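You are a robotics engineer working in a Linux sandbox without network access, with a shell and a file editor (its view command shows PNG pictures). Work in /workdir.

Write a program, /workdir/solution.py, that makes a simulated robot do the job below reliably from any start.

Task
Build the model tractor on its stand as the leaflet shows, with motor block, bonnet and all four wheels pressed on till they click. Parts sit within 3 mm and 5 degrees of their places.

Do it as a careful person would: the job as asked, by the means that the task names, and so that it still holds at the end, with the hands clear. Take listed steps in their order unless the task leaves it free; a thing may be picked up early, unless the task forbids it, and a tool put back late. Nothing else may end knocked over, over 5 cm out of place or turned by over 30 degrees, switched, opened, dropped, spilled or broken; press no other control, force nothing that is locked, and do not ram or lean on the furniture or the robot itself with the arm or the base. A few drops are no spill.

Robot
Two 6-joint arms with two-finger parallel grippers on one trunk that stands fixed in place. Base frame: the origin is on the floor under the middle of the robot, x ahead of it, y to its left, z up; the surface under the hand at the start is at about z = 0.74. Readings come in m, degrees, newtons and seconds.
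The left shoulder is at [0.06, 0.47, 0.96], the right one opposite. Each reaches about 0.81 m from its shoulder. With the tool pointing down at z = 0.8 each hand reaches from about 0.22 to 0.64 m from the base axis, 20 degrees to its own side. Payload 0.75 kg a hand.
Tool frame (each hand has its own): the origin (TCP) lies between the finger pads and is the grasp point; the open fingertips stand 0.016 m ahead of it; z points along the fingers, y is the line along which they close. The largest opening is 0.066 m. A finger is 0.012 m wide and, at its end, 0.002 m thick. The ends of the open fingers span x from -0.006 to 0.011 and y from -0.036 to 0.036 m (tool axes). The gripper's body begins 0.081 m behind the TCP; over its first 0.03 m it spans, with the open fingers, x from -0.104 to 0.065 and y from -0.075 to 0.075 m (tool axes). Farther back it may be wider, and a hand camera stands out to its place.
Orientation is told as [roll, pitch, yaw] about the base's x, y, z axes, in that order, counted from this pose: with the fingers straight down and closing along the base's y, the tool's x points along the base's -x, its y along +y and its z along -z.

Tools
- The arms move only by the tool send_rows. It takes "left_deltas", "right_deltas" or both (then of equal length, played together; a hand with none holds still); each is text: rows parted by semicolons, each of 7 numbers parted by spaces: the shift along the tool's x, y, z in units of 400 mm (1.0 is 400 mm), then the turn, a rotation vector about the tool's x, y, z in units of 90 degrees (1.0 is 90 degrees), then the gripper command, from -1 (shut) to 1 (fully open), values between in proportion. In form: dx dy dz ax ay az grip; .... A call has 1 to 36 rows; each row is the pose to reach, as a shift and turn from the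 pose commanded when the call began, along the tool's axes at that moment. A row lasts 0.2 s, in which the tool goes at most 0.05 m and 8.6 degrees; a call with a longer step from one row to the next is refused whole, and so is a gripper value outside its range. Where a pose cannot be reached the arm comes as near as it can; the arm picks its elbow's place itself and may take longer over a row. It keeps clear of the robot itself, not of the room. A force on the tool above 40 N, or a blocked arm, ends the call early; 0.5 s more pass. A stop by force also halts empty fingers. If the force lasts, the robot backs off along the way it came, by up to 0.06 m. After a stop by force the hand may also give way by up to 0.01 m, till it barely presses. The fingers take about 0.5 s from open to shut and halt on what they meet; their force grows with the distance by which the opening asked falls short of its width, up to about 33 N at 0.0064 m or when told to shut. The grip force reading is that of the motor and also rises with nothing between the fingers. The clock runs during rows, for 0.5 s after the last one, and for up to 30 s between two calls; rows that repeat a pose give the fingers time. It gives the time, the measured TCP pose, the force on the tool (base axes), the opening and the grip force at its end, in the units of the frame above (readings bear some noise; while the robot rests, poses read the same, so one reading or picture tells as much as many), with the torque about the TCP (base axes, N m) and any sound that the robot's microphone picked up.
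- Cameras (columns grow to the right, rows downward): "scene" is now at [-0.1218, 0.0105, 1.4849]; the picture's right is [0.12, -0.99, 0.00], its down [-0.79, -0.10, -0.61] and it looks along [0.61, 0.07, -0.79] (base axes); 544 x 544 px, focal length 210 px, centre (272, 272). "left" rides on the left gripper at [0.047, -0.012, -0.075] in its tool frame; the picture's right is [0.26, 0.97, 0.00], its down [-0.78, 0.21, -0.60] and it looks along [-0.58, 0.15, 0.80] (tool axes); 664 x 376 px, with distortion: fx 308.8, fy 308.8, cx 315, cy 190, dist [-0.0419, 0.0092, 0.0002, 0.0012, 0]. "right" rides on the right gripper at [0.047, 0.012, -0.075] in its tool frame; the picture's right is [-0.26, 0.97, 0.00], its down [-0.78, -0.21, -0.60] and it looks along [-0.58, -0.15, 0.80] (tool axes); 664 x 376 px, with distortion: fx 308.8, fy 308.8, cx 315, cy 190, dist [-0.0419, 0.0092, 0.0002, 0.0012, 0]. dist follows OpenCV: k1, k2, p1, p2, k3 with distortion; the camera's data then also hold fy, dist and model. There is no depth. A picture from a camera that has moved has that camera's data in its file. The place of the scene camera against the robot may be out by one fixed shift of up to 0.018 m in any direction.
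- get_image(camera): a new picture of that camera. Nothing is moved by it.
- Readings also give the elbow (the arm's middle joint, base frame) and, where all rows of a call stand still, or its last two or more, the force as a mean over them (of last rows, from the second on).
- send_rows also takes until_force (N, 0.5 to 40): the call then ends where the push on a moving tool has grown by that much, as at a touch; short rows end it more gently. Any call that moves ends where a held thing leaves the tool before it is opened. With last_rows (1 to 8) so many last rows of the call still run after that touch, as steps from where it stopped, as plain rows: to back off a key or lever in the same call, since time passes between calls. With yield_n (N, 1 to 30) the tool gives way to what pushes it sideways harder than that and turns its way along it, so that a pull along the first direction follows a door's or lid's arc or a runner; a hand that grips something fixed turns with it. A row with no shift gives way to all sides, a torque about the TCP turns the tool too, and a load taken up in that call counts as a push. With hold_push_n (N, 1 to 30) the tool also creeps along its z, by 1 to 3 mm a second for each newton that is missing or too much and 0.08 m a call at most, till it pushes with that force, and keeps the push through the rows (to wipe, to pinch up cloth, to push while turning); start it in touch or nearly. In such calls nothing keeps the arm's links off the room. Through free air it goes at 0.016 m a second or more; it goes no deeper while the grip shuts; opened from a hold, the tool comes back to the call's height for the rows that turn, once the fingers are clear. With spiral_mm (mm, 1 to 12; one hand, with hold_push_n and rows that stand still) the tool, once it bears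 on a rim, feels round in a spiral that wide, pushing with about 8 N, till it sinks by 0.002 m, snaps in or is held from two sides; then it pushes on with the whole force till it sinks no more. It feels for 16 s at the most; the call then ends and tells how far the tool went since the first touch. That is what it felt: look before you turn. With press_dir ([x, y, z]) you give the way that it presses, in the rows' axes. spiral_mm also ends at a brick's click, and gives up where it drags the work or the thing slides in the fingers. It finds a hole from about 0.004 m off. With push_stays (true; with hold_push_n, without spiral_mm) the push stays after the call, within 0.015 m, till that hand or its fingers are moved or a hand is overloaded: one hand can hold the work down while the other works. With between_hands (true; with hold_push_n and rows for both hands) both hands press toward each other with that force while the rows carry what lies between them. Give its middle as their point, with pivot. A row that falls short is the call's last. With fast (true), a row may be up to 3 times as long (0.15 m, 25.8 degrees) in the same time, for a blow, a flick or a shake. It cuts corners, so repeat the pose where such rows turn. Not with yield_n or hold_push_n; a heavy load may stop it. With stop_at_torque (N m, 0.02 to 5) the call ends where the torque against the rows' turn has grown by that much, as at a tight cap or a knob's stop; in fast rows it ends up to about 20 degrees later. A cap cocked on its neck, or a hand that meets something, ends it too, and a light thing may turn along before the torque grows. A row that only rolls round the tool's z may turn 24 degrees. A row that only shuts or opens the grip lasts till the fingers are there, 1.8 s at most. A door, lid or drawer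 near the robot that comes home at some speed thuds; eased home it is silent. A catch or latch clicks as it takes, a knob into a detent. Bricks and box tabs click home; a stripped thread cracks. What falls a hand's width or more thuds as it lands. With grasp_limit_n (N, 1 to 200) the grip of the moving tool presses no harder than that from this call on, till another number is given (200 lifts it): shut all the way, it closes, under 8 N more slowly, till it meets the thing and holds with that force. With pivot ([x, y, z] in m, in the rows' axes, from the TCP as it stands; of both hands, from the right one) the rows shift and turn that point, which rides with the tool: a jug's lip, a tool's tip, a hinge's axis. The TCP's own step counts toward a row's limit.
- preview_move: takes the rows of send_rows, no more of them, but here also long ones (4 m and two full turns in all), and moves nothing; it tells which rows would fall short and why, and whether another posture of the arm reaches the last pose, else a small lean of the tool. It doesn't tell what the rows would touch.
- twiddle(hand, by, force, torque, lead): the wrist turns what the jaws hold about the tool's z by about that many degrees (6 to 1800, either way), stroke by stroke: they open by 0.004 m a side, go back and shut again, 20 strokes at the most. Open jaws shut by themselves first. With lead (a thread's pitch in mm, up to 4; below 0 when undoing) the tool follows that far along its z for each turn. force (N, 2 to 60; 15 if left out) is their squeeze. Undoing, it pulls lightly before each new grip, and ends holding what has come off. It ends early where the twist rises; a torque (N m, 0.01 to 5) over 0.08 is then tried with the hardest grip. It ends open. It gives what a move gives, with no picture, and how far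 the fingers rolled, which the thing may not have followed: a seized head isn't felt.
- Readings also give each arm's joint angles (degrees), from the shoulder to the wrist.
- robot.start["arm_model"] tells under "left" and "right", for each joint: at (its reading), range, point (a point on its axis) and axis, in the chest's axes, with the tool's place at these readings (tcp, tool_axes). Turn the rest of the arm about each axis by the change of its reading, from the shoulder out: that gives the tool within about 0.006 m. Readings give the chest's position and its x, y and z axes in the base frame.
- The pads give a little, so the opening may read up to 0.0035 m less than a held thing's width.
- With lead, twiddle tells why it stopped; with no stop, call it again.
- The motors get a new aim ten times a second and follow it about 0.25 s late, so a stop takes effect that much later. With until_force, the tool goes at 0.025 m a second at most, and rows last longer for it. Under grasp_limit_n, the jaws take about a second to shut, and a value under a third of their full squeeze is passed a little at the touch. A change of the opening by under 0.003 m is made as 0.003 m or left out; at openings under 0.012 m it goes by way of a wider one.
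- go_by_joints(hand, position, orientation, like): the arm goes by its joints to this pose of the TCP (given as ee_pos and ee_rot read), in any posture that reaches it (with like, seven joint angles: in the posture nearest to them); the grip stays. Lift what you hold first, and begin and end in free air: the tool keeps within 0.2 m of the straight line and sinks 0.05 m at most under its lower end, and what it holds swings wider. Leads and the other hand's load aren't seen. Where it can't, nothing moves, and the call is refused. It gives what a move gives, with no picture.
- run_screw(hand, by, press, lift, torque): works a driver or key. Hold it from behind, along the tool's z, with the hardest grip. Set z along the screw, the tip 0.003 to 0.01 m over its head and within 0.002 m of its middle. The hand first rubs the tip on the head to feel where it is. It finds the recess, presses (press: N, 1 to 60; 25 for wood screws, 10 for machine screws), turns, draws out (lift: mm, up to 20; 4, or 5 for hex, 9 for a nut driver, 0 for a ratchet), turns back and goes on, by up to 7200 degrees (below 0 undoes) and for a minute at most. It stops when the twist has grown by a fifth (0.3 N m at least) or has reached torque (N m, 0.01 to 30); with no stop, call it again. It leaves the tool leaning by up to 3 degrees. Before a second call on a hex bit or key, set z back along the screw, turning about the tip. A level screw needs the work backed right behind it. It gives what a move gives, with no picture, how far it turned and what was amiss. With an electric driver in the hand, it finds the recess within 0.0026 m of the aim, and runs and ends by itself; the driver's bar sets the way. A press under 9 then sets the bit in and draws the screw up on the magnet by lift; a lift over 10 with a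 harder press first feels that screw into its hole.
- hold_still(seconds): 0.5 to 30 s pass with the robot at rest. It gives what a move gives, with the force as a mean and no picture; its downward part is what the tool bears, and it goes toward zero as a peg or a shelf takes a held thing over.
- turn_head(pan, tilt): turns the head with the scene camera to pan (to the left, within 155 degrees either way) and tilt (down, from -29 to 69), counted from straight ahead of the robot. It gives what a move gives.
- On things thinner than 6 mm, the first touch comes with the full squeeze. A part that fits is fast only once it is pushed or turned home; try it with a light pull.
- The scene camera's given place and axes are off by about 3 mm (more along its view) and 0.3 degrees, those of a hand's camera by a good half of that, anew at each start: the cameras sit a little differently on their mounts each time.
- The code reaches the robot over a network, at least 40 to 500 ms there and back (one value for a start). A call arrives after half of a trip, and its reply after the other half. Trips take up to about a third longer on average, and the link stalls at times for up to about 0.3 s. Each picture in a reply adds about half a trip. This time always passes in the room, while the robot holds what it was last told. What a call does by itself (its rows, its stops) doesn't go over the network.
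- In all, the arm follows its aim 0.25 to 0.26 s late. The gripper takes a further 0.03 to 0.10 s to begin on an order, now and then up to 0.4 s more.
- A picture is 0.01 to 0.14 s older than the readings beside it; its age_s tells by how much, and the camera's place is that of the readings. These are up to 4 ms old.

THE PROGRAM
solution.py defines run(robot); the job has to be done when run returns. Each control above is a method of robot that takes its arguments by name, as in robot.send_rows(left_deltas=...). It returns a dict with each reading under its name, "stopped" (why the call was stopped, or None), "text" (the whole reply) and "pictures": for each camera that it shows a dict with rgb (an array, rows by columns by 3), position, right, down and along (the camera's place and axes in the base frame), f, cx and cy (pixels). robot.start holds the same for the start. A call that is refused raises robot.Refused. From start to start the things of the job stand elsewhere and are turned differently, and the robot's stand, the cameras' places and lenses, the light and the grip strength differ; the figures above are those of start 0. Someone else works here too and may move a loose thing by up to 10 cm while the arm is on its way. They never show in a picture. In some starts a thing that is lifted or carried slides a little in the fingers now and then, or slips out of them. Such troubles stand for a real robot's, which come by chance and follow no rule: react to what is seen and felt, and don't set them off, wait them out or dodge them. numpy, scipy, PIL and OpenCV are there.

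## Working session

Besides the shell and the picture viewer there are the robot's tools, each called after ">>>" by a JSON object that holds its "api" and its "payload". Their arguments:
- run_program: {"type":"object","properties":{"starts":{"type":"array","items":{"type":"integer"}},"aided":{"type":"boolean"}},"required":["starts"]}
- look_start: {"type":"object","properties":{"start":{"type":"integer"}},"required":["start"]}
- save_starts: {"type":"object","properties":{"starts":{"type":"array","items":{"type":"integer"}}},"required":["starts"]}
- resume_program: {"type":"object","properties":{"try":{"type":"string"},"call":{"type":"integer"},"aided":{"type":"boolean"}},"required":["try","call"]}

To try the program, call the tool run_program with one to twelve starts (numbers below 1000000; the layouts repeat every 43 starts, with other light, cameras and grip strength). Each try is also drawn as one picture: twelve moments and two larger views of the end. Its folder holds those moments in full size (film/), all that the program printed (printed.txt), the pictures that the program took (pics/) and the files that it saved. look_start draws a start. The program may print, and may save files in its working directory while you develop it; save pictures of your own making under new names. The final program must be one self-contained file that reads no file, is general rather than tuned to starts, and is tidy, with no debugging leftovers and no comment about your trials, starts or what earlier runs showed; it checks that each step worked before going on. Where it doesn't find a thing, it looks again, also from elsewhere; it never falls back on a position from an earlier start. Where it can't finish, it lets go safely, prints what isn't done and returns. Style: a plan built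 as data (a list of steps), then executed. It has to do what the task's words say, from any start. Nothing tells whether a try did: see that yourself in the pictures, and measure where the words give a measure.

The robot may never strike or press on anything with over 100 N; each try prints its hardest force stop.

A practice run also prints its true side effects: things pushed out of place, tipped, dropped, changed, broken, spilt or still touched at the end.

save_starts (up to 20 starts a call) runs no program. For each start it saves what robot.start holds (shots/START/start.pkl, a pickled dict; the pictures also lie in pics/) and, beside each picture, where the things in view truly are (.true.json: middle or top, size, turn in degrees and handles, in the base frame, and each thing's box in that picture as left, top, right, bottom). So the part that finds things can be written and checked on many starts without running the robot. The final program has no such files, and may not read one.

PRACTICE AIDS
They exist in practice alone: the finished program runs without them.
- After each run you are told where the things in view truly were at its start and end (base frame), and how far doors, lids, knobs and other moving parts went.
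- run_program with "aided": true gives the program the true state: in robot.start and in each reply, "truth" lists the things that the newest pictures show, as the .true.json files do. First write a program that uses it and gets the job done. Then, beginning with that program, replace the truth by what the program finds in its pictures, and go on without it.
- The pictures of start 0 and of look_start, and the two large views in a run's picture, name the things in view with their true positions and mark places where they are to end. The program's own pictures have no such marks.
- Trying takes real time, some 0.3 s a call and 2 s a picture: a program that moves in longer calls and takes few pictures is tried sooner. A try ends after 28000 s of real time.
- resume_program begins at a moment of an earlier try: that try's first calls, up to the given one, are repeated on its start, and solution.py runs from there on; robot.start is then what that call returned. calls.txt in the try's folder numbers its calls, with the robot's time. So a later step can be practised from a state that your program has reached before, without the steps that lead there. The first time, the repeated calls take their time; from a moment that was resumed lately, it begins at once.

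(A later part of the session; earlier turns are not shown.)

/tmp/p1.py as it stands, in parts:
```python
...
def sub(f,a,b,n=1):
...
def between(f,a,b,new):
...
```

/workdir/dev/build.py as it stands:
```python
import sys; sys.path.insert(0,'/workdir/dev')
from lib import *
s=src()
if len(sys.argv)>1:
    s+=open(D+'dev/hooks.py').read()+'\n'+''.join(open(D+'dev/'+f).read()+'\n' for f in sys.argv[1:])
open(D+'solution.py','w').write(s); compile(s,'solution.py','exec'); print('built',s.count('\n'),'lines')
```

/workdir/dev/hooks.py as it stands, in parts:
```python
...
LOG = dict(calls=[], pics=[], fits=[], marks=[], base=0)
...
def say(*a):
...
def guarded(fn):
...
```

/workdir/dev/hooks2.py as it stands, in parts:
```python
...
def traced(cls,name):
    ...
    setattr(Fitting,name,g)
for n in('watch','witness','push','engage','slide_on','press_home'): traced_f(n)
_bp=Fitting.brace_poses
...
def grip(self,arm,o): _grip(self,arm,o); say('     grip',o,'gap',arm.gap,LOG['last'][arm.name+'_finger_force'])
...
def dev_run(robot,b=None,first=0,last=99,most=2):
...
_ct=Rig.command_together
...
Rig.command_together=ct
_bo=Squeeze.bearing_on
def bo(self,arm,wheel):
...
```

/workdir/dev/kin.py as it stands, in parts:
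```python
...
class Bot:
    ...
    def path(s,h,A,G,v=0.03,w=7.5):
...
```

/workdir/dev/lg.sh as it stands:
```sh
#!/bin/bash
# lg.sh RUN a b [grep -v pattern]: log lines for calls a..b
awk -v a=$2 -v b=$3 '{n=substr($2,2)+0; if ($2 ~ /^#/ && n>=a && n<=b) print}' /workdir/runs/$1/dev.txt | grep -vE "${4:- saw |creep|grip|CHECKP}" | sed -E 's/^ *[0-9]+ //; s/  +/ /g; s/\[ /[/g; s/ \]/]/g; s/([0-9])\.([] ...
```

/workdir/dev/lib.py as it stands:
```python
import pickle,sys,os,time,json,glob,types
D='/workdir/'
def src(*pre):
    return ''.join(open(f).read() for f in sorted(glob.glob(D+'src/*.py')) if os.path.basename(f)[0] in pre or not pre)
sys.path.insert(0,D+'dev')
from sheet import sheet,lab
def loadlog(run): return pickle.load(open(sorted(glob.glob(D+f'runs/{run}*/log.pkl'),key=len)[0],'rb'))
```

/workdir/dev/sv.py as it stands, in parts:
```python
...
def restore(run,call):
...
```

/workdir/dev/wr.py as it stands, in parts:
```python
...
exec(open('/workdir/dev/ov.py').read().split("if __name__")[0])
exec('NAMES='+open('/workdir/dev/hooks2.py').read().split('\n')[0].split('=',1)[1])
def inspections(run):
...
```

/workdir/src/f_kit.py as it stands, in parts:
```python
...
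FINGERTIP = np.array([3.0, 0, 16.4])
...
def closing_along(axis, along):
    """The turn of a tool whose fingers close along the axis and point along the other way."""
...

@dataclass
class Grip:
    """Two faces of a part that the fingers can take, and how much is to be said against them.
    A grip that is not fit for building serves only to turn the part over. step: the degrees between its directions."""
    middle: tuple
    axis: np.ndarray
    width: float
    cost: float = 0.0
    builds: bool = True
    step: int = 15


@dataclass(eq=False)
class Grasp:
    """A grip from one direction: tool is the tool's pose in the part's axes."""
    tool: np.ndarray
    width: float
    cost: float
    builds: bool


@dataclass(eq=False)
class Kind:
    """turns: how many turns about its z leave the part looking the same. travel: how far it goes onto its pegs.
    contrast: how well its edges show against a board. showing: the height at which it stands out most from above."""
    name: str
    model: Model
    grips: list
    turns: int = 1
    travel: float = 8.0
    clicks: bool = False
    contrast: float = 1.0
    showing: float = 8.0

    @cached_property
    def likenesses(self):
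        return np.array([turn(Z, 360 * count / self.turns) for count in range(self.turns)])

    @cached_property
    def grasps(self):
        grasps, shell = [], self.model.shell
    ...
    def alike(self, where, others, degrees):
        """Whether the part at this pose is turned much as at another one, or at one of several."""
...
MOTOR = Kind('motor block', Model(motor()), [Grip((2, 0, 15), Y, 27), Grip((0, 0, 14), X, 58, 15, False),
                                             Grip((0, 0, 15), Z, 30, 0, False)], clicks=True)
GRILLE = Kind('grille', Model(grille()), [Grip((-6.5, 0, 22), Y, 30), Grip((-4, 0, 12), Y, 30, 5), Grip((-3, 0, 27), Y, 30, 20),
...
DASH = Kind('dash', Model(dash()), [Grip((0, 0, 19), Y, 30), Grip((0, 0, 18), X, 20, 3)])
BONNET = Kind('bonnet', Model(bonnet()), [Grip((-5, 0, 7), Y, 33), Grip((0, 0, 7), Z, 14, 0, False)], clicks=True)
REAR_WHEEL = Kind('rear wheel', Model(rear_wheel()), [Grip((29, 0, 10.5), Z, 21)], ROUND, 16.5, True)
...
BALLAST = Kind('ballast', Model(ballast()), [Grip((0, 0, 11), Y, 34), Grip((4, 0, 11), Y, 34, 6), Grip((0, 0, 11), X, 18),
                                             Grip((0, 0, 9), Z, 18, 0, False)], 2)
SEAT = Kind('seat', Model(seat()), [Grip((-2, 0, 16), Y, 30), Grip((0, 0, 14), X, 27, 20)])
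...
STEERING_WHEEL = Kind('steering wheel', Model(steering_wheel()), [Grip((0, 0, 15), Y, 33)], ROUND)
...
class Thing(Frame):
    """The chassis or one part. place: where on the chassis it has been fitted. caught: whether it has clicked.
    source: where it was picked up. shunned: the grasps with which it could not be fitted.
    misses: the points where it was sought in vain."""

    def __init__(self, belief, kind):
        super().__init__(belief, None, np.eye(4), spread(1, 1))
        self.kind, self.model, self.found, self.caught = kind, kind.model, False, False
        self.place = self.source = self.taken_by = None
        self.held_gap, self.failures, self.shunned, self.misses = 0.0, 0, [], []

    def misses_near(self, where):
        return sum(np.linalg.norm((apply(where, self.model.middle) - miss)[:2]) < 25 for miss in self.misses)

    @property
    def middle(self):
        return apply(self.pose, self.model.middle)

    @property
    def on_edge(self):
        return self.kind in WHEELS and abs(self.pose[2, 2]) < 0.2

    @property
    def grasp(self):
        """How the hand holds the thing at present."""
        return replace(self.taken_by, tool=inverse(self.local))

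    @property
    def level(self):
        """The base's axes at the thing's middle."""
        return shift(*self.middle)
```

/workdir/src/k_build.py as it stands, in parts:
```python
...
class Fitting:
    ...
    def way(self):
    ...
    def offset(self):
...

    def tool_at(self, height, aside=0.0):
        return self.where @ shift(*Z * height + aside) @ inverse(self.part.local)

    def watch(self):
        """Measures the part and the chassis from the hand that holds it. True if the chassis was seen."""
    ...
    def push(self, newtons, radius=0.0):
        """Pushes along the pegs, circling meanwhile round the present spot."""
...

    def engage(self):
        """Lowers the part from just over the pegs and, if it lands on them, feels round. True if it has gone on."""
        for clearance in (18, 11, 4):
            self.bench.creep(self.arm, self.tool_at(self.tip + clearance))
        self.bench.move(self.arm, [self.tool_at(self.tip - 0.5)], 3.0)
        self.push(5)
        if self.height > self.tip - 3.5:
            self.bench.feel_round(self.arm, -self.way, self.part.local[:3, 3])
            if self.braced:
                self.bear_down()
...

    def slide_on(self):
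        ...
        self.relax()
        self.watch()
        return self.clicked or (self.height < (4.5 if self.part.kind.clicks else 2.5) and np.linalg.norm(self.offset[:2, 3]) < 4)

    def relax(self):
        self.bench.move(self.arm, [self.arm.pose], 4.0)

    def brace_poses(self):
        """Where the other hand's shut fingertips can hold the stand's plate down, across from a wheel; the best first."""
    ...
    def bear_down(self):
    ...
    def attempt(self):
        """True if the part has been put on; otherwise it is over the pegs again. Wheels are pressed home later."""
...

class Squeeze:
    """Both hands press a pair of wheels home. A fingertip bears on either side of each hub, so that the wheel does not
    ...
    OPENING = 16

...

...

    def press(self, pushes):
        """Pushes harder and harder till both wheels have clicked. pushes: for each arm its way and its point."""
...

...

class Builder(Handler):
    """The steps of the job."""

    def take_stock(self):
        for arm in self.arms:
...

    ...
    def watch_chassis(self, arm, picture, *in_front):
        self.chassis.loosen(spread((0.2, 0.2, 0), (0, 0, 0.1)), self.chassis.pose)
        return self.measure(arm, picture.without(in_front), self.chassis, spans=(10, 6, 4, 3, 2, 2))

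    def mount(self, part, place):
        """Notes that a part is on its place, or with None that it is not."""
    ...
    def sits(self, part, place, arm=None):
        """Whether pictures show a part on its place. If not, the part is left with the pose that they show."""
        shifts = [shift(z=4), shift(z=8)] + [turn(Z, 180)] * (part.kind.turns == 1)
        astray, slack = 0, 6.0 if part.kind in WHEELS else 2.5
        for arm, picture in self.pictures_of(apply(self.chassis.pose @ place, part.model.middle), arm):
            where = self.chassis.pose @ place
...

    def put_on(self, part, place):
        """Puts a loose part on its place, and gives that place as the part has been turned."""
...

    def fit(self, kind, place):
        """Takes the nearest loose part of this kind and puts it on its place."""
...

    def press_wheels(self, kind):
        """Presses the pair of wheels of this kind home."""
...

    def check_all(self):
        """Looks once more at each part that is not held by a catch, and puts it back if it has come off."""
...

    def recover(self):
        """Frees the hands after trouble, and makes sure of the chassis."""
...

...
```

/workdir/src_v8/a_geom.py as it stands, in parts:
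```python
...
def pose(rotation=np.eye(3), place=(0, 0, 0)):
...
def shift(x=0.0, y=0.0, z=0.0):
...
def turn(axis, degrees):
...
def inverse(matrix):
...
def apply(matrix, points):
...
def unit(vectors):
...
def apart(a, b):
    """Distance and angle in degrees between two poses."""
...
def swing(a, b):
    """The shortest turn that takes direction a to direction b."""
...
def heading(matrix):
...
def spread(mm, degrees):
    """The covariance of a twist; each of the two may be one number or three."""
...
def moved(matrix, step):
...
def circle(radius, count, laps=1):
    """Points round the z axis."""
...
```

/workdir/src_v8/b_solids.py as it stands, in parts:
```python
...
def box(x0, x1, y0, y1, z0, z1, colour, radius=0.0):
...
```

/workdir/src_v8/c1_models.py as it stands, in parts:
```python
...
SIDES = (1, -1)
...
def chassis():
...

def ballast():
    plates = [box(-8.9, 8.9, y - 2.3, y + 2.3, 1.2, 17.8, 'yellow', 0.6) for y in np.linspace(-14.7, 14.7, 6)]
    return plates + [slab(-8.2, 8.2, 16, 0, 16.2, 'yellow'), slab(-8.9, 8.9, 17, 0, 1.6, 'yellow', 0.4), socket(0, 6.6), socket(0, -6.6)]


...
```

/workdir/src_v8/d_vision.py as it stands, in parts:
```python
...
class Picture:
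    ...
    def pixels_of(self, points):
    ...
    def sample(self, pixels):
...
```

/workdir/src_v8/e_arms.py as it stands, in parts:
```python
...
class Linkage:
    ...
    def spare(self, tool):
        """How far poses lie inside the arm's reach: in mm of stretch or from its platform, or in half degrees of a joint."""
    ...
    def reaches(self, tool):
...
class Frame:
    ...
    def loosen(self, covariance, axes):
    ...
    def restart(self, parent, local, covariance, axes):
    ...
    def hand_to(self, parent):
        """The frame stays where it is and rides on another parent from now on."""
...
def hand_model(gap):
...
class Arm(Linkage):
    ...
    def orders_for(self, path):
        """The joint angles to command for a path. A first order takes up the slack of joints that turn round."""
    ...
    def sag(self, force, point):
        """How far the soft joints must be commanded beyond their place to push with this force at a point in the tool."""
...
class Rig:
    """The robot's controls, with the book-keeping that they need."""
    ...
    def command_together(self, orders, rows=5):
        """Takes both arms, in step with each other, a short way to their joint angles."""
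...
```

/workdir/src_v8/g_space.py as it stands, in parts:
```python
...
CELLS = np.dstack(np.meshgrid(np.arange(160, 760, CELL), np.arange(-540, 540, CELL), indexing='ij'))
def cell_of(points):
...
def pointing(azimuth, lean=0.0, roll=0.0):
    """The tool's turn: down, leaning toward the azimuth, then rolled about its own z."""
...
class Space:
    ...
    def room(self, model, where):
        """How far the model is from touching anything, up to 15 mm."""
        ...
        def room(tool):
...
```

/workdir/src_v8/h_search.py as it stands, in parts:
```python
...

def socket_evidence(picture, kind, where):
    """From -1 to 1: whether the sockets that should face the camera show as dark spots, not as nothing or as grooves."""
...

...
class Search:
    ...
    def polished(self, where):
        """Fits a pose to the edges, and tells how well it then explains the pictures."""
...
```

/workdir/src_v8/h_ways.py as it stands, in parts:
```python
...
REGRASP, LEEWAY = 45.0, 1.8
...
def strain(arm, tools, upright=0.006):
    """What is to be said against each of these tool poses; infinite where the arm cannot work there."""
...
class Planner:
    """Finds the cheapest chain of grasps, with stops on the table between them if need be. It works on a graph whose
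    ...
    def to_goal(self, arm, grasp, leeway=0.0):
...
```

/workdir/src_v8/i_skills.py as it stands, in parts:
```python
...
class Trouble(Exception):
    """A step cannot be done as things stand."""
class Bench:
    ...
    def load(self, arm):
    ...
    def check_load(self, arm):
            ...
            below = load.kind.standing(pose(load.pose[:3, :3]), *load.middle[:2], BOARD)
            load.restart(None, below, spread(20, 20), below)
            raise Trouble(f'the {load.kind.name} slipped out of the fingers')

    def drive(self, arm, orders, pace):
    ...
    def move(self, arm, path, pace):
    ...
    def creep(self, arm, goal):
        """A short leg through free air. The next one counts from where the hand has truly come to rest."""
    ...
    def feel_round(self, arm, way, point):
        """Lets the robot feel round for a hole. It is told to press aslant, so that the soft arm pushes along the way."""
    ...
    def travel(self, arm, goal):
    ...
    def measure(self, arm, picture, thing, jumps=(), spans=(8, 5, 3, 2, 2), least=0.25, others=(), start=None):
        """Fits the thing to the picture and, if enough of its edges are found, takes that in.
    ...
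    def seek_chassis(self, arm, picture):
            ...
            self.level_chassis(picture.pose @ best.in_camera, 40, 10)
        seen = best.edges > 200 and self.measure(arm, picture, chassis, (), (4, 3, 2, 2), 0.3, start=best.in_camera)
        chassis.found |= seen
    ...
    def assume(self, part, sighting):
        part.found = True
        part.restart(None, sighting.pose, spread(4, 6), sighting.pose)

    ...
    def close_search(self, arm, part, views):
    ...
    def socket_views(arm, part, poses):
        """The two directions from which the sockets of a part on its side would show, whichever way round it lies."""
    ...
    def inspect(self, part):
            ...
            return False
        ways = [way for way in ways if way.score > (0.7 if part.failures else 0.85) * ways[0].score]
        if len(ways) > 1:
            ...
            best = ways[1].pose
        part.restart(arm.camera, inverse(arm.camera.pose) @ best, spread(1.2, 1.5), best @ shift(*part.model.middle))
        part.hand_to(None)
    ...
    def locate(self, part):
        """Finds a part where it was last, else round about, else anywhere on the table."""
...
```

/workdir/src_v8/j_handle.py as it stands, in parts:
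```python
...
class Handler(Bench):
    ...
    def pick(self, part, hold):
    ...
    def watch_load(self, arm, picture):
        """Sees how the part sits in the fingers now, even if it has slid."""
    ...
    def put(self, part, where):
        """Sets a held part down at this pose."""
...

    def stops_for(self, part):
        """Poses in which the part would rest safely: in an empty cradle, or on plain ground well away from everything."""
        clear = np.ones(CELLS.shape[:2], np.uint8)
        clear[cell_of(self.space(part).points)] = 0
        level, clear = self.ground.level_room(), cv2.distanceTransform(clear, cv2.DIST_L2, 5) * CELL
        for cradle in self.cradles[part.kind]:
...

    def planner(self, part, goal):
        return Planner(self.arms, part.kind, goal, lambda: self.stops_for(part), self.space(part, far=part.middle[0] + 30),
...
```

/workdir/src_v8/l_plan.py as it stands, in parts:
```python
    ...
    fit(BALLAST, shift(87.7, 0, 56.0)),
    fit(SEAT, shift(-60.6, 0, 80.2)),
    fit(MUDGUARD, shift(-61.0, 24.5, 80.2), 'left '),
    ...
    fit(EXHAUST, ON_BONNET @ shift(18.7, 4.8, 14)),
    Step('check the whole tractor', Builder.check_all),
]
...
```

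```bash
cd /workdir; python3 - <<'E'
exec(open('/tmp/p1.py').read())
# ---- ballast evidence
between('h_search.py','def socket_evidence(','@dataclass\nclass Sighting','''def socket_contrast(picture, kind, where):
    """By how much, in the logarithm of brightness, the sockets are darker than what is round them."""
    slips = np.array(list(itertools.product((-2, -1, 0, 1, 2), (-2, -1, 0, 1, 2), [0])))
    middles = slips[:, None] + np.array(kind.sockets)
    patches = middles[:, :, None, None] + np.vstack([0 * X, circle(4.6, 4)])[:, None] + circle(1.2, 8)
    rgb = picture.sample(picture.pixels_of(apply(where, patches.reshape(-1, 8, 3))))
    middle, *around = np.log(np.median(rgb.mean(2), axis=1) + 10).reshape(patches.shape[:3]).T
    return (np.percentile(around, 10, axis=0) - middle).mean(0).max()


def groove_contrast(picture, where):
    """How strongly the brightness of the ballast's socket face varies with the pitch of its plates."""
    along = np.arange(-30, 30) * BALLAST_PITCH / 12
    lines = np.array([[(x, y, 0) for y in along] for x in (-5.5, -4.5, 4.5, 5.5)])
    profiles = np.log(picture.sample(picture.pixels_of(apply(where, lines))).mean(2) + 10)
    waves = np.exp(2j * np.pi * np.outer(along / BALLAST_PITCH, (1, 2)))
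    return np.linalg.norm(abs(profiles @ waves).mean(0)) / 30


def socket_evidence(picture, kind, where):
    """Above zero if the face with the sockets, where it is turned to the camera, looks as it should: with dark spots,
    or in the ballast without the grooves that its other faces have."""
    facing = -unit(apply(inverse(where), picture.pose[:3, 3]))[2]
    if facing < 0.3 or not kind.sockets:
        return 0.0
    if kind is BALLAST:
        return min(1, 4 * facing - 1) * np.clip(6 * np.log(0.048 / (groove_contrast(picture, where) + 1e-4)), -2, 2)
    return min(1, 4 * facing - 1) * np.clip(socket_contrast(picture, kind, where) / 0.07 - 1, -1, 1)


''')
sub('c1_models.py','''def ballast():
    plates = [box(-8.9, 8.9, y - 2.3, y + 2.3, 1.2, 17.8, 'yellow', 0.6) for y in np.linspace(-14.7, 14.7, 6)]''','''BALLAST_PITCH = 5.88


def ballast():
    plates = [box(-8.9, 8.9, y - 2.3, y + 2.3, 1.2, 17.8, 'yellow', 0.6) for y in np.arange(-2.5, 3) * BALLAST_PITCH]''')
# ---- doubts
sub('f_kit.py','''    misses: the points where it was sought in vain."""''','''    misses: the points where it was sought in vain. doubts: the ways round, in its own axes, in which it did not go on."""''')
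sub('f_kit.py',"self.held_gap, self.failures, self.shunned, self.misses = 0.0, 0, [], []","self.held_gap, self.failures, self.shunned, self.misses, self.doubts = 0.0, 0, [], [], []")
sub('f_kit.py','''    @property
    def middle(self):
        return apply(self.pose, self.model.middle)
''','''    def credit(self, where):
        """Less than one if the part did not go on when it was taken to lie this way round."""
        return 0.7 ** sum(self.kind.alike(where, self.pose @ doubt, 40) for doubt in self.doubts)

    @property
    def middle(self):
        return apply(self.pose, self.model.middle)
''')
between('i_skills.py',"        ways = [way for way in ways if way.score > (0.7 if part.failures","        part.restart(arm.camera","""        ways = [way for way in ways if way.score * part.credit(way.pose) > 0.7 * ways[0].score * part.credit(ways[0].pose)]
        if len(ways) > 1:
            views = self.socket_views(arm, part, [way.pose for way in ways])
            search, picture = self.close_search(arm, part, views or [{'lean': 5, 'roll': side * 125} for side in SIDES])
            if search:
                again = [search.polished(way.pose) for way in ways]
                ways = [replace(new, score=old.score + new.score) for old, new in zip(ways, again)]
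        best = max(ways, key=lambda way: way.score * part.credit(way.pose)).pose
        part.doubts = [inverse(best) @ part.pose @ doubt for doubt in part.doubts]
""")
sub('i_skills.py','''        part.found = True
        part.restart(None, sighting.pose''','''        part.found, part.doubts = True, []
        part.restart(None, sighting.pose''')
sub('i_skills.py','''            load.restart(None, below, spread(20, 20), below)
''','''            load.restart(None, below, spread(20, 20), below)
            load.doubts = []
''')
# ---- chassis thresholds
sub('i_skills.py',"seen = best.edges > 200 and self.measure(arm, picture, chassis, (), (4, 3, 2, 2), 0.3, start=best.in_camera)",
 "least = 0.22 if chassis.found else 0.3\n        seen = best.edges > 200 and self.measure(arm, picture, chassis, (), (4, 3, 2, 2), least, start=best.in_camera)")
sub('k_build.py',"self.chassis, spans=(10, 6, 4, 3, 2, 2))","self.chassis, spans=(10, 6, 4, 3, 2, 2), least=0.2)")
sub('f_kit.py',"Grip((0, 0, 15), Z, 30, 0, False)], clicks=True)","Grip((0, 0, 15), Z, 30, 0, False)], travel=9.0, clicks=True)")
sub('f_kit.py',"Grip((0, 0, 7), Z, 14, 0, False)], clicks=True)","Grip((0, 0, 7), Z, 14, 0, False)], travel=10.0, clicks=True)")
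sub('l_plan.py',"fit(SEAT, shift(-60.6, 0, 80.2))","fit(SEAT, shift(-61.2, 0, 80.2))")
# ---- handler
sub('j_handle.py','''    def stops_for(self, part):
        """Poses in which the part would rest safely: in an empty cradle, or on plain ground well away from everything."""
        clear = np.ones(CELLS.shape[:2], np.uint8)
        clear[cell_of(self.space(part).points)] = 0
''','''    def stops_for(self, part, needed):
        """Poses in which the part would rest safely: in an empty cradle, or on plain ground well away from everything.
        needed: points round which the room is needed for other work."""
        clear = np.ones(CELLS.shape[:2], np.uint8)
        clear[cell_of(self.space(part).points)] = 0
        for point in needed:
            clear[np.linalg.norm(CELLS - point[:2], axis=2) < 130] = 0
''')
between('j_handle.py','    def planner(self, part, goal):',None,'''    def planner(self, part, goal, needed=()):
        space = self.space(part, far=part.middle[0] + 30)
        return Planner(self.arms, part.kind, goal, lambda: self.stops_for(part, needed), space, part.shunned)

    def set_aside(self, part, planner):
        """Puts a held part where it can best be taken again."""
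        stop = planner.stop(part.parent, part.grasp)
        self.put(part, stop.where if stop.arm else part.source)

    def take(self, part, planner, way=Z):
        """Picks a part up and lifts it this way."""
        hold = planner.pick(part.pose)
        if hold.arm is None:
            raise Trouble(f'there is no way to take the {part.kind.name}')
        self.pick(part, hold)
        self.move(hold.arm, [moved(hold.arm.pose, 30 * way)], 8.0)
        self.watch_load(hold.arm, self.rig.picture(hold.arm))

    def fetch(self, part, place):
        """Gets the part into a hand so that it can be put on its place, and gives that hold."""
        for _ in range(6):
            on_pegs = part.parent is self.chassis
            if on_pegs:
                part.hand_to(None)
            else:
                self.locate(part)
            planner = self.planner(part, self.chassis.pose @ place)
            self.take(part, planner, part.pose[:3, 2] if on_pegs else Z)
            hold = planner.to_goal(part.parent, part.grasp, LEEWAY)
            if hold.arm:
                return hold
            self.set_aside(part, planner)
        raise Trouble(f'the {part.kind.name} could not be brought into a usable grip')

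    def make_room(self, point, needed):
        """Moves the loose part that is most in the way of a point to where it is clear of the needed ones."""
        def leeway(part):
            points = apply(part.pose, part.model.extremes)
            return (np.linalg.norm((points - point)[:, :2], axis=1) - points[:, 2]).min()

        part = min((thing for thing in self.things if thing is not self.chassis), key=leeway)
        self.locate(part)
        planner = self.planner(part, moved(self.chassis.pose, Z * 140), needed)
        self.take(part, planner)
        self.set_aside(part, planner)
''')
# ---- fitting
sub('k_build.py','''    @property
    def clicked(self):''','''    @property
    def astray(self):
        return np.linalg.norm(self.offset[:2, 3])

    @property
    def engaged(self):
        return self.height < self.tip - 3.5

    @property
    def workable(self):
        """Whether the hand can take the part to its place as it holds it now."""
        tool = self.tool_at(0)
        return self.arm.reaches(tool) and self.bench.space(self.part).room(hand_model(round(self.arm.gap)), tool) > -3

    @property
    def clicked(self):''')
sub('k_build.py','''    def tool_at(self, height, aside=0.0):
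        return self.where @ shift(*Z * height + aside) @ inverse(self.part.local)''','''    def tool_at(self, height):
        return self.where @ shift(z=height) @ inverse(self.part.local)''')
between('k_build.py','    def engage(self):','    def relax(self):','''    def land(self):
        """Lowers the part from just over the pegs, again if it comes down beside them. False if something is in its way."""
        for clearances in ((18, 11, 4), (9, 4), (9, 4)):
            for clearance in clearances:
                self.bench.creep(self.arm, self.tool_at(self.tip + clearance))
            if self.height > self.tip + 11 or self.astray > 7:
                return False
            self.bench.move(self.arm, [self.tool_at(self.tip - 0.5)], 3.0)
            self.push(5)
            if self.engaged or self.astray < 2.2:
                break
        return True

    def engage(self):
        """Lands the part and, if it sits on top of the pegs, feels round. True if it has gone on.
        The steering wheel gets only the gentle search, for the dash under it could tip."""
        if not self.land():
            return False
        if not self.engaged:
            self.push(5, 2.0)
        if not self.engaged and self.astray < 3 and self.part.kind is not STEERING_WHEEL:
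            self.bench.feel_round(self.arm, -self.way, self.part.local[:3, 3])
            if self.braced:
                self.bear_down()
        self.bench.chassis.loosen(spread((1, 1, 0), (0, 0, 0.5)), self.bench.chassis.pose)
        return -7 < self.height <= self.tip - 3 and self.astray < 6

    def slide_on(self):
        """True if the part has gone all the way down, or as far as its catch."""
        for newtons, radius in ((4, 0.0), (6, 1.5), (8, 2.5)):
            if not self.clicked and (newtons < 5 or self.height > 2.5):
                self.push(newtons, radius)
        self.relax()
        self.watch()
        return self.clicked or (self.height < (5.5 if self.part.kind.clicks else 4) and self.astray < 5)

''')
sub('k_build.py','''                self.watch()
            if self.attempt():
                return
''','''                self.watch()
            if not self.workable:
                raise Trouble(f'the {self.part.kind.name} has slid in the fingers')
            if self.attempt():
                return
        self.part.doubts.append(np.eye(4))
''')
between('k_build.py','class Squeeze:','    def press(self, pushes):','''@dataclass
class Bearing:
    """How a hand bears on a wheel's hub: its pose on the chassis, its opening and the point of the touch in the tool."""
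    arm: Arm
    wheel: Thing
    cost: float = 1000.0
    tool: np.ndarray = None
    opening: float = 0.0
    point: np.ndarray = None


class Squeeze:
    """Both hands press a pair of wheels home with their fingertips; the pushes cancel, so that the stand stays.
    Where there is room, a fingertip bears on either side of the hub, which keeps the wheel from cocking."""

    def __init__(self, bench, wheels):
        self.bench, self.rig, self.wheels = bench, bench.rig, wheels

    def out(self, wheel):
        return (self.bench.chassis.pose @ wheel.place)[:3, 2]

    def hub(self, wheel):
        return apply(self.bench.chassis.pose @ wheel.place, Z * (2 * wheel.model.middle[2] + 1))

    def bearing_on(self, arm, wheel):
        """The best way for an arm to bear on a wheel's hub."""
        hub, out, space = self.hub(wheel), self.out(wheel), self.bench.space(None)
        bearings = []
        for aside, lean, roll in itertools.product(range(-60, 61, 15), (30, 40, 50, 60), range(0, 360, 45)):
            along = pointing(heading(swing(X, -out)) + aside, lean)[:3, 2]
            turned = closing_along(unit(np.cross(out, along)), along) @ turn(Z, roll)
            point = FINGERTIP + X * np.clip(-15 * out @ turned[:3, 0], -5, 5)
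            tool, square = shift(*hub) @ turned @ shift(*-point), roll % 180 == 0
            cost = float(strain(arm, tool, 0)) + 0.4 * abs(aside) + abs(lean - 48) + 30 * (not square)
            bearings.append(Bearing(arm, wheel, cost, tool, 16 * square, point))
        for bearing in sorted(bearings, key=lambda bearing: bearing.cost):
            if np.isfinite(bearing.cost) and all(
                    space.room(hand_model(bearing.opening), moved(bearing.tool, out * mm) @ shift(z=-back)) > least
                    for mm, back, least in ((5, 0, 3), (14, 0, 8), (22, 20, 8))):
                return replace(bearing, tool=inverse(self.bench.chassis.pose) @ bearing.tool)
        return Bearing(arm, wheel)

    def best_bearings(self):
        return min(([self.bearing_on(arm, wheel) for arm, wheel in zip(self.bench.arms, wheels)]
                    for wheels in itertools.permutations(self.wheels)), key=lambda pair: pair[0].cost + pair[1].cost)

    def touch(self, bearing):
        """Brings the fingertips onto the hub."""
        def tool_at(mm):
            return self.bench.chassis.pose @ moved(bearing.tool, bearing.wheel.place[:3, 2] * mm)

        arm = bearing.arm
        self.rig.grip(arm, bearing.opening)
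        self.bench.travel(arm, tool_at(22) @ shift(z=-12))
        self.bench.watch_chassis(arm, self.rig.picture(arm))
        for mm in (15, 9, 4):
            self.bench.creep(arm, tool_at(mm))
        self.bench.move(arm, [tool_at(-3)], 4.0)

''')
between('k_build.py','    def press(self, pushes):','class Builder(Handler):','''    def press(self, bearings):
        """Pushes harder and harder till both wheels have clicked."""
        rests = {bearing.arm: bearing.arm.orders_for([bearing.arm.joints])[-1] for bearing in bearings}
        sags = {bearing.arm: bearing.arm.sag(-self.out(bearing.wheel), bearing.point) for bearing in bearings}
        for newtons in range(6, 31, 3):
            before = self.rig.clicks
            stopped = self.rig.command_together({arm: rests[arm] + newtons * sags[arm] for arm in rests})
            for wheel in [wheel for wheel in self.wheels if not wheel.caught][:self.rig.clicks - before]:
                wheel.caught = True
            if stopped or all(wheel.caught for wheel in self.wheels):
                break
        if not stopped:
            self.rig.command_together({arm: rests[arm] - 4 * sags[arm] for arm in rests})

    def carry_out(self):
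        for bearing in self.best_bearings():
            if bearing.tool is None:
                self.bench.make_room(self.hub(bearing.wheel) + self.out(bearing.wheel) * 60, list(map(self.hub, self.wheels)))
        bearings = self.best_bearings()
        if any(bearing.tool is None for bearing in bearings):
            raise Trouble('the hands cannot reach both hubs')
        for bearing in bearings:
            self.touch(bearing)
        self.press(bearings)
        for bearing in bearings:
            self.bench.move(bearing.arm, [moved(bearing.arm.pose, self.out(bearing.wheel) * 20) @ shift(z=-12)], 8.0)


''')
sub('k_build.py','''    """The steps of the job."""

''','''    """The steps of the job. built: the place of each part that has been put on, as the part is turned."""

    def __init__(self, robot, kinds):
        super().__init__(robot, kinds)
        self.built = {}

''')
between('k_build.py','    def fit(self, kind, place):','    def press_wheels(','''    def install(self, part, place):
        """Puts a part on its place. If that fails, the part is set down to be taken afresh."""
        try:
            self.built[part] = self.put_on(part, place)
        except Trouble:
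            part.failures += 1
            with suppress(Trouble):
                if part.parent in self.arms:
                    self.set_aside(part, self.planner(part, self.chassis.pose @ place))
            raise
        self.mount(part, self.built[part])

    def fit(self, kind, place):
        """Takes the nearest loose part of this kind and puts it on its place.
        If it has been tried there in vain, the parts next to that place are checked first."""
        part = min((part for part in self.parts if part.kind is kind and part not in self.built),
                   key=lambda part: np.linalg.norm(part.middle - apply(self.chassis.pose, place[:3, 3])))
        if part.shunned:
            self.check_built(lambda other: apart(other, place)[0] < 45)
        self.install(part, place)

''')
between('k_build.py','    def check_all(self):','    def recover(self):','''    def check_built(self, concerns=lambda place: True):
        """Looks once more at the parts that are not held by a catch, and puts back any that has come off its place."""
        for part, place in list(self.built.items()):
            if not part.kind.clicks and concerns(place):
                self.mount(part, None)
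                if part.parent is self.chassis and self.sits(part, place):
                    self.mount(part, place)
                else:
                    self.install(part, place)

''')
sub('l_plan.py','Builder.check_all','Builder.check_built')
sub('k_build.py',"""        shifts = [shift(z=4), shift(z=8)] + [turn(Z, 180)] * (part.kind.turns == 1)
""","""        shifts = [shift(z=4), shift(z=8)] + [turn(Z, 180)] * (part.kind.turns == 1)
        shifts += [shift(z=4) @ turn(axis, 20) for axis in (X, -X, Y, -Y) if not part.kind.clicks]
""")
E
sed -i 's/Builder.check_all/Builder.check_built/' dev/hooks2.py
python3 - <<'E'
s=open('/workdir/dev/hooks2.py').read()
a=s.index("_bo=Squeeze.bearing_on")
s=s[:a]+'''_bo=Squeeze.best_bearings
def bo(self):
    r=_bo(self)
    say('   bearings',*[(b.arm.name,round(b.cost),b.opening,None if b.tool is None else b.tool[:3,2].round(1)) for b in r]); self.now=r; LOG['sq']=None; globals()['SQ']=self; return r
Squeeze.best_bearings=bo
def ct(self,orders,*a):
    r=_ct(self,orders,*a); rep=LOG['last']
    say('   together',*[f"{((apply(b.arm.pose,b.point)-SQ.hub(b.wheel))@SQ.bench.chassis.pose[:3,:3]).round(1)} F{np.round(rep[b.arm.name+'_ft_force'])}" for b in SQ.now],'clicks',self.clicks); return r
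Rig.command_together=ct
traced(Builder,'make_room')
'''
s=s.replace("for n in('watch','witness','push','engage','slide_on','press_home')","for n in('watch','witness','push','land','engage','slide_on','press_home')")
open('/workdir/dev/hooks2.py','w').write(s)
E
grep -n "shunned" src/*.py; python3 dev/build.py; export OMP_NUM_THREADS=1 OPENBLAS_NUM_THREADS=1; cat dev/x7.py
```

```text
src/f_kit.py:165:    source: where it was picked up. shunned: the grasps with which it could not be fitted.
src/f_kit.py:172:        self.held_gap, self.failures, self.shunned, self.misses, self.doubts = 0.0, 0, [], [], []
src/h_ways.py:34:    def __init__(self, arms, kind, goal, stops, space, shunned):
src/h_ways.py:39:        self.costs = np.array([grasp.cost + sum(max(0, 30 - 0.6 * apart(grasp.tool, bad.tool)[1]) for bad in shunned)
src/j_handle.py:111:        return Planner(self.arms, part.kind, goal, lambda: self.stops_for(part, needed), space, part.shunned)
src/k_build.py:407:                part.shunned.append(hold.grasp)
src/k_build.py:433:        if part.shunned:
built 2756 lines
Builder.sightings=quick_sightings
ATTEMPTS=2
CAP=1150
START=int(os.path.basename(os.getcwd()).split('start')[1])
GROUPS={'W':(2,3,26,12,33),'L':(0,14,8),'T':(5,7,19),'F':(9,)}
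STEPS={'W':[0,1,6,7,8,9,10,11,12,14],'L':[0,1,12,13,14,15,16,20],'T':[0,1,2,3,4,5,17,18,19],'F':[0]}
def some(robot,steps):
    b=Builder(robot,[s.details[0] for s in PLAN if s.action is Builder.fit]); bad=[]
    try:
        for i in steps:
            step=PLAN[i]; say('=====',i,step.name)
            if i==20: b.parts=[p for p in b.parts if p.place is not None]
            if not b.carry_out(step):
                bad.append(step.name); say('FAILED',step.name)
                if i<3: break
            checkpoint(b,str(i))
        b.withdraw()
    except TimeUp: bad.append('TIME UP')
    say('END',bad); builtins.print('END',bad); return b
def flat(b):
    part=[p for p in b.parts if p.kind is REAR_WHEEL][0]; b.locate(part)
    pl=b.planner(part,b.chassis.pose@PLAN[6].details[1]); hold=pl.first_pick(part.pose); arm=hold.arm
    b.pick(part,hold); b.move(arm,[moved(arm.pose,Z*30)],8.)
    spots=[w for w,c in b.stops_for(part) if abs(w[2,2])>.9]; spots=[apply(w,part.model.middle)-Z*10.5 for w in spots]
    spot=min(spots,key=lambda s:abs(np.linalg.norm((s-arm.shoulder)[:2])-400)); say('spot',spot)
    az=bearing(arm,spot); tool=pointing(az,40,90); w=tool@part.local
    w=part.kind.standing(pose(w[:3,:3]),spot[0],spot[1],spot[2]); b.put(part,w)
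    w=part.kind.standing(np.eye(4),*spot); part.restart(None,w,spread(10,10),w)
    helper=b.rig.other(arm)
    def trial(name,gap,lean,roll,tip,press):
        """tip: the middle between the fingertips (toward the robot, height)"""
        b.locate(part); b.park(helper); c=part.middle-Z*10.5; az=bearing(arm,c); out=-apply(turn(Z,az),X)
        say('TRIAL',name,brief(part)); arm.opening=gap
        goal=shift(*(c+out*tip[0]+Z*tip[1]))@pointing(az,lean,roll)@shift(*-FINGERTIP)
        b.travel(arm,moved(goal,Z*34) if lean<30 else goal@shift(z=-34)); b.measure(arm,b.rig.picture(arm),part)
        c=part.middle-Z*10.5; goal=shift(*(c+out*tip[0]+Z*tip[1]))@pointing(az,lean,roll)@shift(*-FINGERTIP)
        for h in (26,20): b.creep(arm,moved(goal,Z*h) if lean<30 else goal@shift(z=6-h))
        b.move(arm,[moved(goal,-Z*press)],4.); say('  at',apply(inverse(goal)@arm.pose,FINGERTIP)-FINGERTIP); b.rig.picture(arm)
        b.rig.grip(arm,0); b.rig.picture(arm); b.move(arm,[moved(arm.pose,Z*30)],5.); b.rig.picture(arm); say('  lifted gap',arm.gap,truth_near(b.rig.robot,part))
        if arm.gap>5:
            b.move(arm,[moved(arm.pose,Z*30)],15.); b.rig.picture(arm); say('  higher gap',arm.gap,truth_near(b.rig.robot,part))
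            b.move(arm,[moved(goal,Z*1)],6.)
        b.rig.grip(arm,min(66,gap+4)); b.move(arm,[moved(arm.pose,Z*40)],8.)
    for t in (('rim',40,12,90,(33,14),2),('rim0',40,0,90,(33,18),3),('chord',66,10,0,(34,3),0),('bevel',36,45,90,(26,12.5),1),('bevel2',46,35,90,(22,13),1)):
        try: trial(*t)
        except Trouble as e: say('TROUBLE',e)
def main(robot):
    g=next(k for k,v in GROUPS.items() if START in v); b=some(robot,STEPS[g])
    if g=='F': flat(b)
run=guarded(main)
```

```bash
cd /workdir; python3 - <<'E'
exec(open('/tmp/p1.py').read())
sub('k_build.py',"return self.arm.reaches(tool) and self.bench.space","return self.arm.spare(tool) > -4 and self.bench.space")
E
for s in 49 56 58 61 67 82; do echo $s $(grep "CHECKPOINT 10 " runs/017_start$s/dev.txt); done
cat > dev/x9.py <<'E'
ATTEMPTS=3
CAP=9000
def revived(robot,run,call):
    b=restore(robot,run,call)
    for p in [b.chassis]+b.parts:
        for k in ('misses','doubts'):
            if not hasattr(p,k): setattr(p,k,[])
    if not hasattr(b,'built'): b.built={p:p.place for p in b.parts if p.place is not None}
    return b
_press=Squeeze.press
def press(self,bearings):
    for x in bearings: self.rig.picture(x.arm)
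    _press(self,bearings)
Squeeze.press=press
CASES={58:('017_start58',474,11,12),82:('017_start82',486,11,12),49:('017_start49',548,11,12),56:('017_start56',466,11,12)}
def main(robot):
    run,call,first,last=CASES[int(os.path.basename(os.getcwd()).split('start')[1].split('_')[0])]
    dev_run(robot,revived(robot,run,call),first,last)
run=guarded(main)
E
python3 dev/build.py hooks2.py x9.py
```

```text
49 1439 #551 CHECKPOINT 10 551
56 1166 #466 CHECKPOINT 10 466
58 1234 #474 CHECKPOINT 10 474
61 1147 #497 CHECKPOINT 10 497
67 1144 #452 CHECKPOINT 10 452
82 1235 #486 CHECKPOINT 10 486
built 2965 lines
```

```bash
cd /workdir; sed -i "s/'017_start49',548/'017_start49',551/" dev/x9.py; python3 dev/build.py hooks2.py x9.py
```

```text
built 2965 lines
```

>>> {"api": "resume_program", "payload": {"try": "017_start58", "call": 474, "aided": true}}

```text
start 58: the program ran to its end; ended at 1300 s after 29 calls; force stops 0; side effects: none; picture: runs/018_start58/film.png
truly, at the start (base frame, m): tractor chassis on its stand middle [0.434, -0.012, 0.784], turned 91.0 degrees; radiator grille middle [0.286, 0.214, 0.764], turned 73.0 degrees; dash and fuel tank middle [0.399, 0.317, 0.771], turned 68.0 degrees; steering wheel middle [0.41, -0.138, 0.757], turned -89.0 degrees; exhaust stack middle [0.58, -0.18, 0.764], turned -104.0 degrees; air cleaner middle [0.454, -0.132, 0.76], turned -157.0 degrees; brown tractor seat middle [0.239, 0.213, 0.766], turned 36.0 degrees; roll bar middle [0.31, -0.14, 0.789], turned -89.0 degrees; front ballast middle [0.444, 0.137, 0.749], turned -170.0 degrees; mudguard middle [0.321, 0.316, 0.766], turned 88.0 degrees; mudguard middle [0.346, -0.222, 0.766], turned 152.0 degrees; grey motor block middle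 [0.488, 0.325, 0.763], turned -77.0 degrees; teal bonnet middle [0.582, -0.268, 0.757], turned -109.0 degrees; rear tractor wheel middle [0.411, 0.38, 0.791], turned 3.0 degrees; front tractor wheel middle [0.305, 0.382, 0.773], turned 0.0 degrees; rear tractor wheel middle [0.422, -0.317, 0.791], turned 5.0 degrees
truly, at the end (base frame, m): tractor chassis on its stand middle [0.352, -0.012, 0.784], turned 90.0 degrees; radiator grille middle [0.416, -0.013, 0.821], turned 90.0 degrees; dash and fuel tank middle [0.331, -0.013, 0.842], turned 90.0 degrees; steering wheel middle [0.41, -0.138, 0.757], turned -89.0 degrees; exhaust stack middle [0.58, -0.18, 0.764], turned -104.0 degrees; air cleaner middle [0.454, -0.132, 0.76], turned -157.0 degrees; brown tractor seat middle [0.239, 0.213, 0.766], turned 36.0 degrees; roll bar middle [0.31, -0.14, 0.789], turned -89.0 degrees; front ballast middle [0.444, 0.137, 0.749], turned -170.0 degrees; mudguard middle [0.321, 0.316, 0.766], turned 88.0 degrees; mudguard middle [0.346, -0.222, 0.766], turned 152.0 degrees; grey motor block middle [0.375, -0.012, 0.825], turned 89.0 degrees; teal bonnet middle [0.384, -0.013, 0.847], turned 90.0 degrees; rear tractor wheel middle [0.292, -0.061, 0.806], turned -179.0 degrees; front tractor wheel middle [0.41, -0.056, 0.788], turned 0.0 degrees; rear tractor wheel middle [0.292, 0.036, 0.806], turned 180.0 degrees
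END []
```

```bash
cd /workdir; dev/lg.sh 018_start58 0 9999 'zzz' 170; ls runs/018_start58/pics
```

```text
#474 ===== 11 press the front wheels home
#474 bearings ('left', 2, 16, array([0 , -0.8, -0.6])) ('right', 2, 16, array([-0 , 0.8, -0.6]))
#474 bearings ('left', 2, 16, array([0 , -0.8, -0.6])) ('right', 2, 16, array([-0 , 0.8, -0.6]))
#475 grip 16 gap 16.0 0.0
#477 saw l chassis 0.26 583 [-1.6 0.1 -0.3] [-0 0.3 0.4]
#478 creep [0.8 0.1 0.9] 0.4
#479 creep [1.1 0.8 -0.5] 0.2
#480 creep [0.9 0.5 -0.2] 0.4
#482 grip 16 gap 15.5 0.1
#484 saw r chassis 0.27 621 [0.8 0.9 0.5] [0.2 -0 -0.1]
#485 creep [1.6 -0.7 -2] 0.6
#486 creep [-0.1 -0.2 0.2] 0.3
#487 creep [-0.9 0.6 0.5] 0.3
#491 together [7 4.2 -2.6] F[-6 12 4] [3.4 -1.9 -1.5] F[-8 -13 4] clicks 4
#492 together [7.4 4.1 -2.6] F[-4 14 3] [3.4 -1.9 -1.6] F[-4 -13 2] clicks 4
#493 together [7.7 3.7 -2.3] F[-5 18 2] [3.4 -1.8 -1.6] F[-6 -18 4] clicks 4
#494 together [8.1 3.6 -2.2] F[-4 20 2] [3.6 -1.5 -1.4] F[-8 -22 3] clicks 4
#495 >> heard: snap, snap
#495 together [8 2.8 -1.6] F[-3 24 2] [2.9 -0.7 -1.4] F[-8 -25 3] clicks 6
#496 together [14.4 8.2 -3.1] F[-2 2 3] [13 -8.4 -2.6] F[-0 -0 2] clicks 6
#500 grip 66.0 gap 65.9 0.0
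#502 saw l chassis 0.38 1044 [0.8 0.5 0] [0 -0.1 0.3]
#502 < refind_chassis
#502 CHECKPOINT 11 502
#503 END []
#503 real 108.43 cpu 10.75
526_right.json
526_right.png
529_left.json
529_left.png
536_right.json
536_right.png
541_left.json
541_left.png
542_right.json
542_right.png
554_left.json
554_left.png
```

```bash
cd /workdir; dev/lg.sh 017_start44 960 1021 ' saw |creep|grip|CHECKP|route' 190 | head -40; python3 dev/ov.py 017_start44 '[990,992,994,995]' 2 700
```

```text
#961 NOT SEEN right roll bar
#961 NOT SEEN right chassis
#961 f.watch False [2.7 -1.8 -0.9] r[0.3 -1.1 0.4] F [-4 -5 1] 
#961 f.slide_on True [2.7 -1.8 -0.9] r[0.3 -1.1 0.4] F [-4 -5 1] 
#964 NOT SEEN right chassis
#967 NOT SEEN right chassis
#970 NOT SEEN left chassis
#973 NOT SEEN right roll bar
#973 < sits False roll bar@[450 -8 860] tilt0 yaw179 TRUE[102 -41 -116] tilt92 yaw-166
#973 TROUBLE fit the roll bar: the roll bar does not sit on its place
#975 NOT SEEN right chassis
#977 NOT SEEN right chassis
#979 NOT SEEN right chassis
#983 ways 2/0.00
#983 < inspect False roll bar@[450 -8 860] tilt0 yaw179 TRUE[102 -41 -116] tilt92 yaw-166
#991 < sightings roll bar [557 -50 744] 6466/0.59
#995 ways 6338/0.53
#995 < inspect True roll bar@[558 -50 745] tilt93 yaw-159 TRUE[-6 1 -1] tilt92 yaw-166
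#995 < pick NOHOLD
#995 TROUBLE fit the roll bar: there is no way to take the roll bar
#997 NOT SEEN right chassis
#999 NOT SEEN right chassis
#1001 NOT SEEN right chassis
#1005 ways 6687/0.54
#1005 < inspect True roll bar@[558 -50 744] tilt92 yaw-140 TRUE[-6 1 -0] tilt92 yaw-166
#1005 < pick NOHOLD
#1005 TROUBLE fit the roll bar: there is no way to take the roll bar
#1007 NOT SEEN right chassis
#1009 NOT SEEN right chassis
#1011 NOT SEEN right chassis
#1015 ways 6432/0.53
#1015 < inspect True roll bar@[558 -50 745] tilt93 yaw23 TRUE[-6 1 -1] tilt92 yaw-166
#1015 < pick NOHOLD
#1015 TROUBLE fit the roll bar: there is no way to take the roll bar
#1017 NOT SEEN right chassis
#1019 NOT SEEN right chassis
#1021 NOT SEEN right chassis
#1021 FAILED fit the roll bar
```

View /workdir/v/m.png

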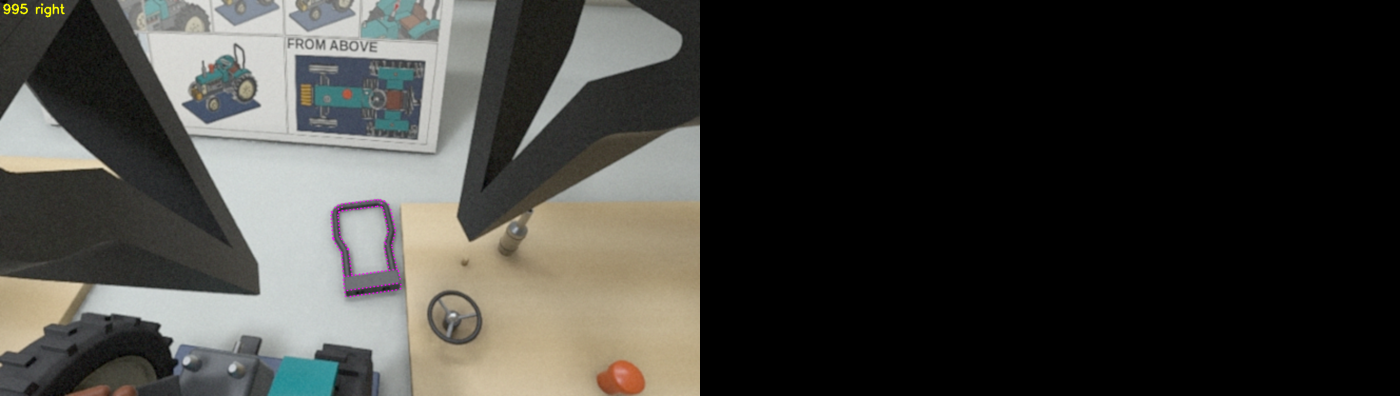

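```bash
cd /workdir; for f in runs/01[4567]_start*/dev.txt; do grep -q slipped $f || continue; echo "== $f"; awk '/slipped/{print; k=1; next} k&&/< inspect True|TROUBLE|CHECKPOINT|NOHOLD/{print; if(/CHECKPOINT/||++c>4){k=0;c=0}}' $f | sed -E 's/^ *[0-9]+ //; s/  +/ /g; s/ cpu[0-9.]+//; s/TROUBLE fit the//; s/< inspect True//' | cut -c1-110; done 2>&1 | head -90
```

```text
== runs/014_start2/dev.txt
#280  grille: the grille slipped out of the fingers
#328  grille@[476. 159. 763.] tilt1 yaw-1 TRUE[-5. -0. 1.] tilt0 yaw-1
#335  grille: the grille slipped out of the fingers
#339 CHECKPOINT 3 339
== runs/015_start26/dev.txt
#234  bonnet: the bonnet slipped out of the fingers
#247  bonnet@[ 488. -295. 761.] tilt10 yaw-83 TRUE[ 1. -2. -1.] tilt0 yaw95
#305  bonnet: the bonnet does not go on
#316  bonnet@[ 431. -235. 761.] tilt2 yaw140 TRUE[ 0. 0. -1.] tilt0 yaw140
#325  bonnet: the bonnet slipped out of the fingers
#329 CHECKPOINT 5 329
== runs/015_start28/dev.txt
#243  bonnet: the bonnet slipped out of the fingers
#267  bonnet@[ 506. -201. 761.] tilt3 yaw-3 TRUE[ 3. 0. -1.] tilt0 yaw177
#325  bonnet: the bonnet does not go on
#332  bonnet@[ 436. -194. 761.] tilt1 yaw121 TRUE[ 6. 1. -1.] tilt0 yaw120
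#356 CHECKPOINT 5 356
#519  left front wheel: the front wheel slipped out of the fingers
#532  front wheel@[ 303. -311. 773.] tilt89 yaw179 TRUE[-31. 813. -0.] tilt90 yaw-76
#553  left front wheel: the chassis is not where it was
#564  front wheel@[ 303. -311. 773.] tilt89 yaw179 TRUE[-31. 813. -0.] tilt90 yaw-76
#584  left front wheel: the chassis is not where it was
== runs/015_start38/dev.txt
#111  motor block: the motor block slipped out of the fingers
#119  motor block@[469. 235. 768.] tilt1 yaw69 TRUE[-5. 1. -0.] tilt0 yaw69
#143 CHECKPOINT 2 143
#155  grille: the grille slipped out of the fingers
#163  grille@[270. 178. 764.] tilt0 yaw-16 TRUE[-6. 4. 0.] tilt0 yaw-16
#184 CHECKPOINT 3 184
== runs/016_start19/dev.txt
#110  motor block: the motor block slipped out of the fingers
#120  motor block@[504. 206. 763.] tilt90 yaw176 TRUE[-1. -3. -0.] tilt90 yaw-9
#139  motor block@[516. 200. 768.] tilt1 yaw121 TRUE[-0. -2. -0.] tilt0 yaw120
#167 CHECKPOINT 2 167
== runs/016_start7/dev.txt
#289  bonnet: the bonnet slipped out of the fingers
#354  bonnet: the bonnet does not go on
#358 CHECKPOINT 5 358
== runs/017_start44/dev.txt
#544  left mudguard: the mudguard slipped out of the fingers
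#552  mudguard@[ 389. -235. 759.] tilt58 yaw167 TRUE[-5. 1. 1.] tilt57 yaw167
#561  left mudguard: the mudguard slipped out of the fingers
#575  mudguard@[350. 228. 767.] tilt0 yaw133 TRUE[-5. 0. -1.] tilt0 yaw133
#608 CHECKPOINT 14 608
#900  right mudguard: the mudguard slipped out of the fingers
#909 CHECKPOINT 15 909
== runs/017_start49/dev.txt
#449  left front wheel: the front wheel slipped out of the fingers
#471  front wheel@[437. 101. 747.] tilt0 yaw-165 TRUE[-113. 283. 26.] tilt90 yaw-91
#505 CHECKPOINT 9 505
== runs/017_start61/dev.txt
#212  dash: the dash slipped out of the fingers
#221  dash@[436. 255. 771.] tilt1 yaw94 TRUE[-1. 1. 0.] tilt0 yaw94
#242 CHECKPOINT 4 242
== runs/017_start82/dev.txt
#88  motor block: the motor block slipped out of the fingers
#100  motor block@[545. 316. 759.] tilt106 yaw49 TRUE[-4. 6. -0.] tilt106 yaw-93
#120  motor block@[395. 232. 764.] tilt90 yaw-1 TRUE[-3. 4. -1.] tilt90 yaw-178
#129  motor block: the motor block slipped out of the fingers
#140  motor block@[398. 234. 768.] tilt0 yaw9 TRUE[-5. 4. 0.] tilt0 yaw10
#164 CHECKPOINT 2 164
```

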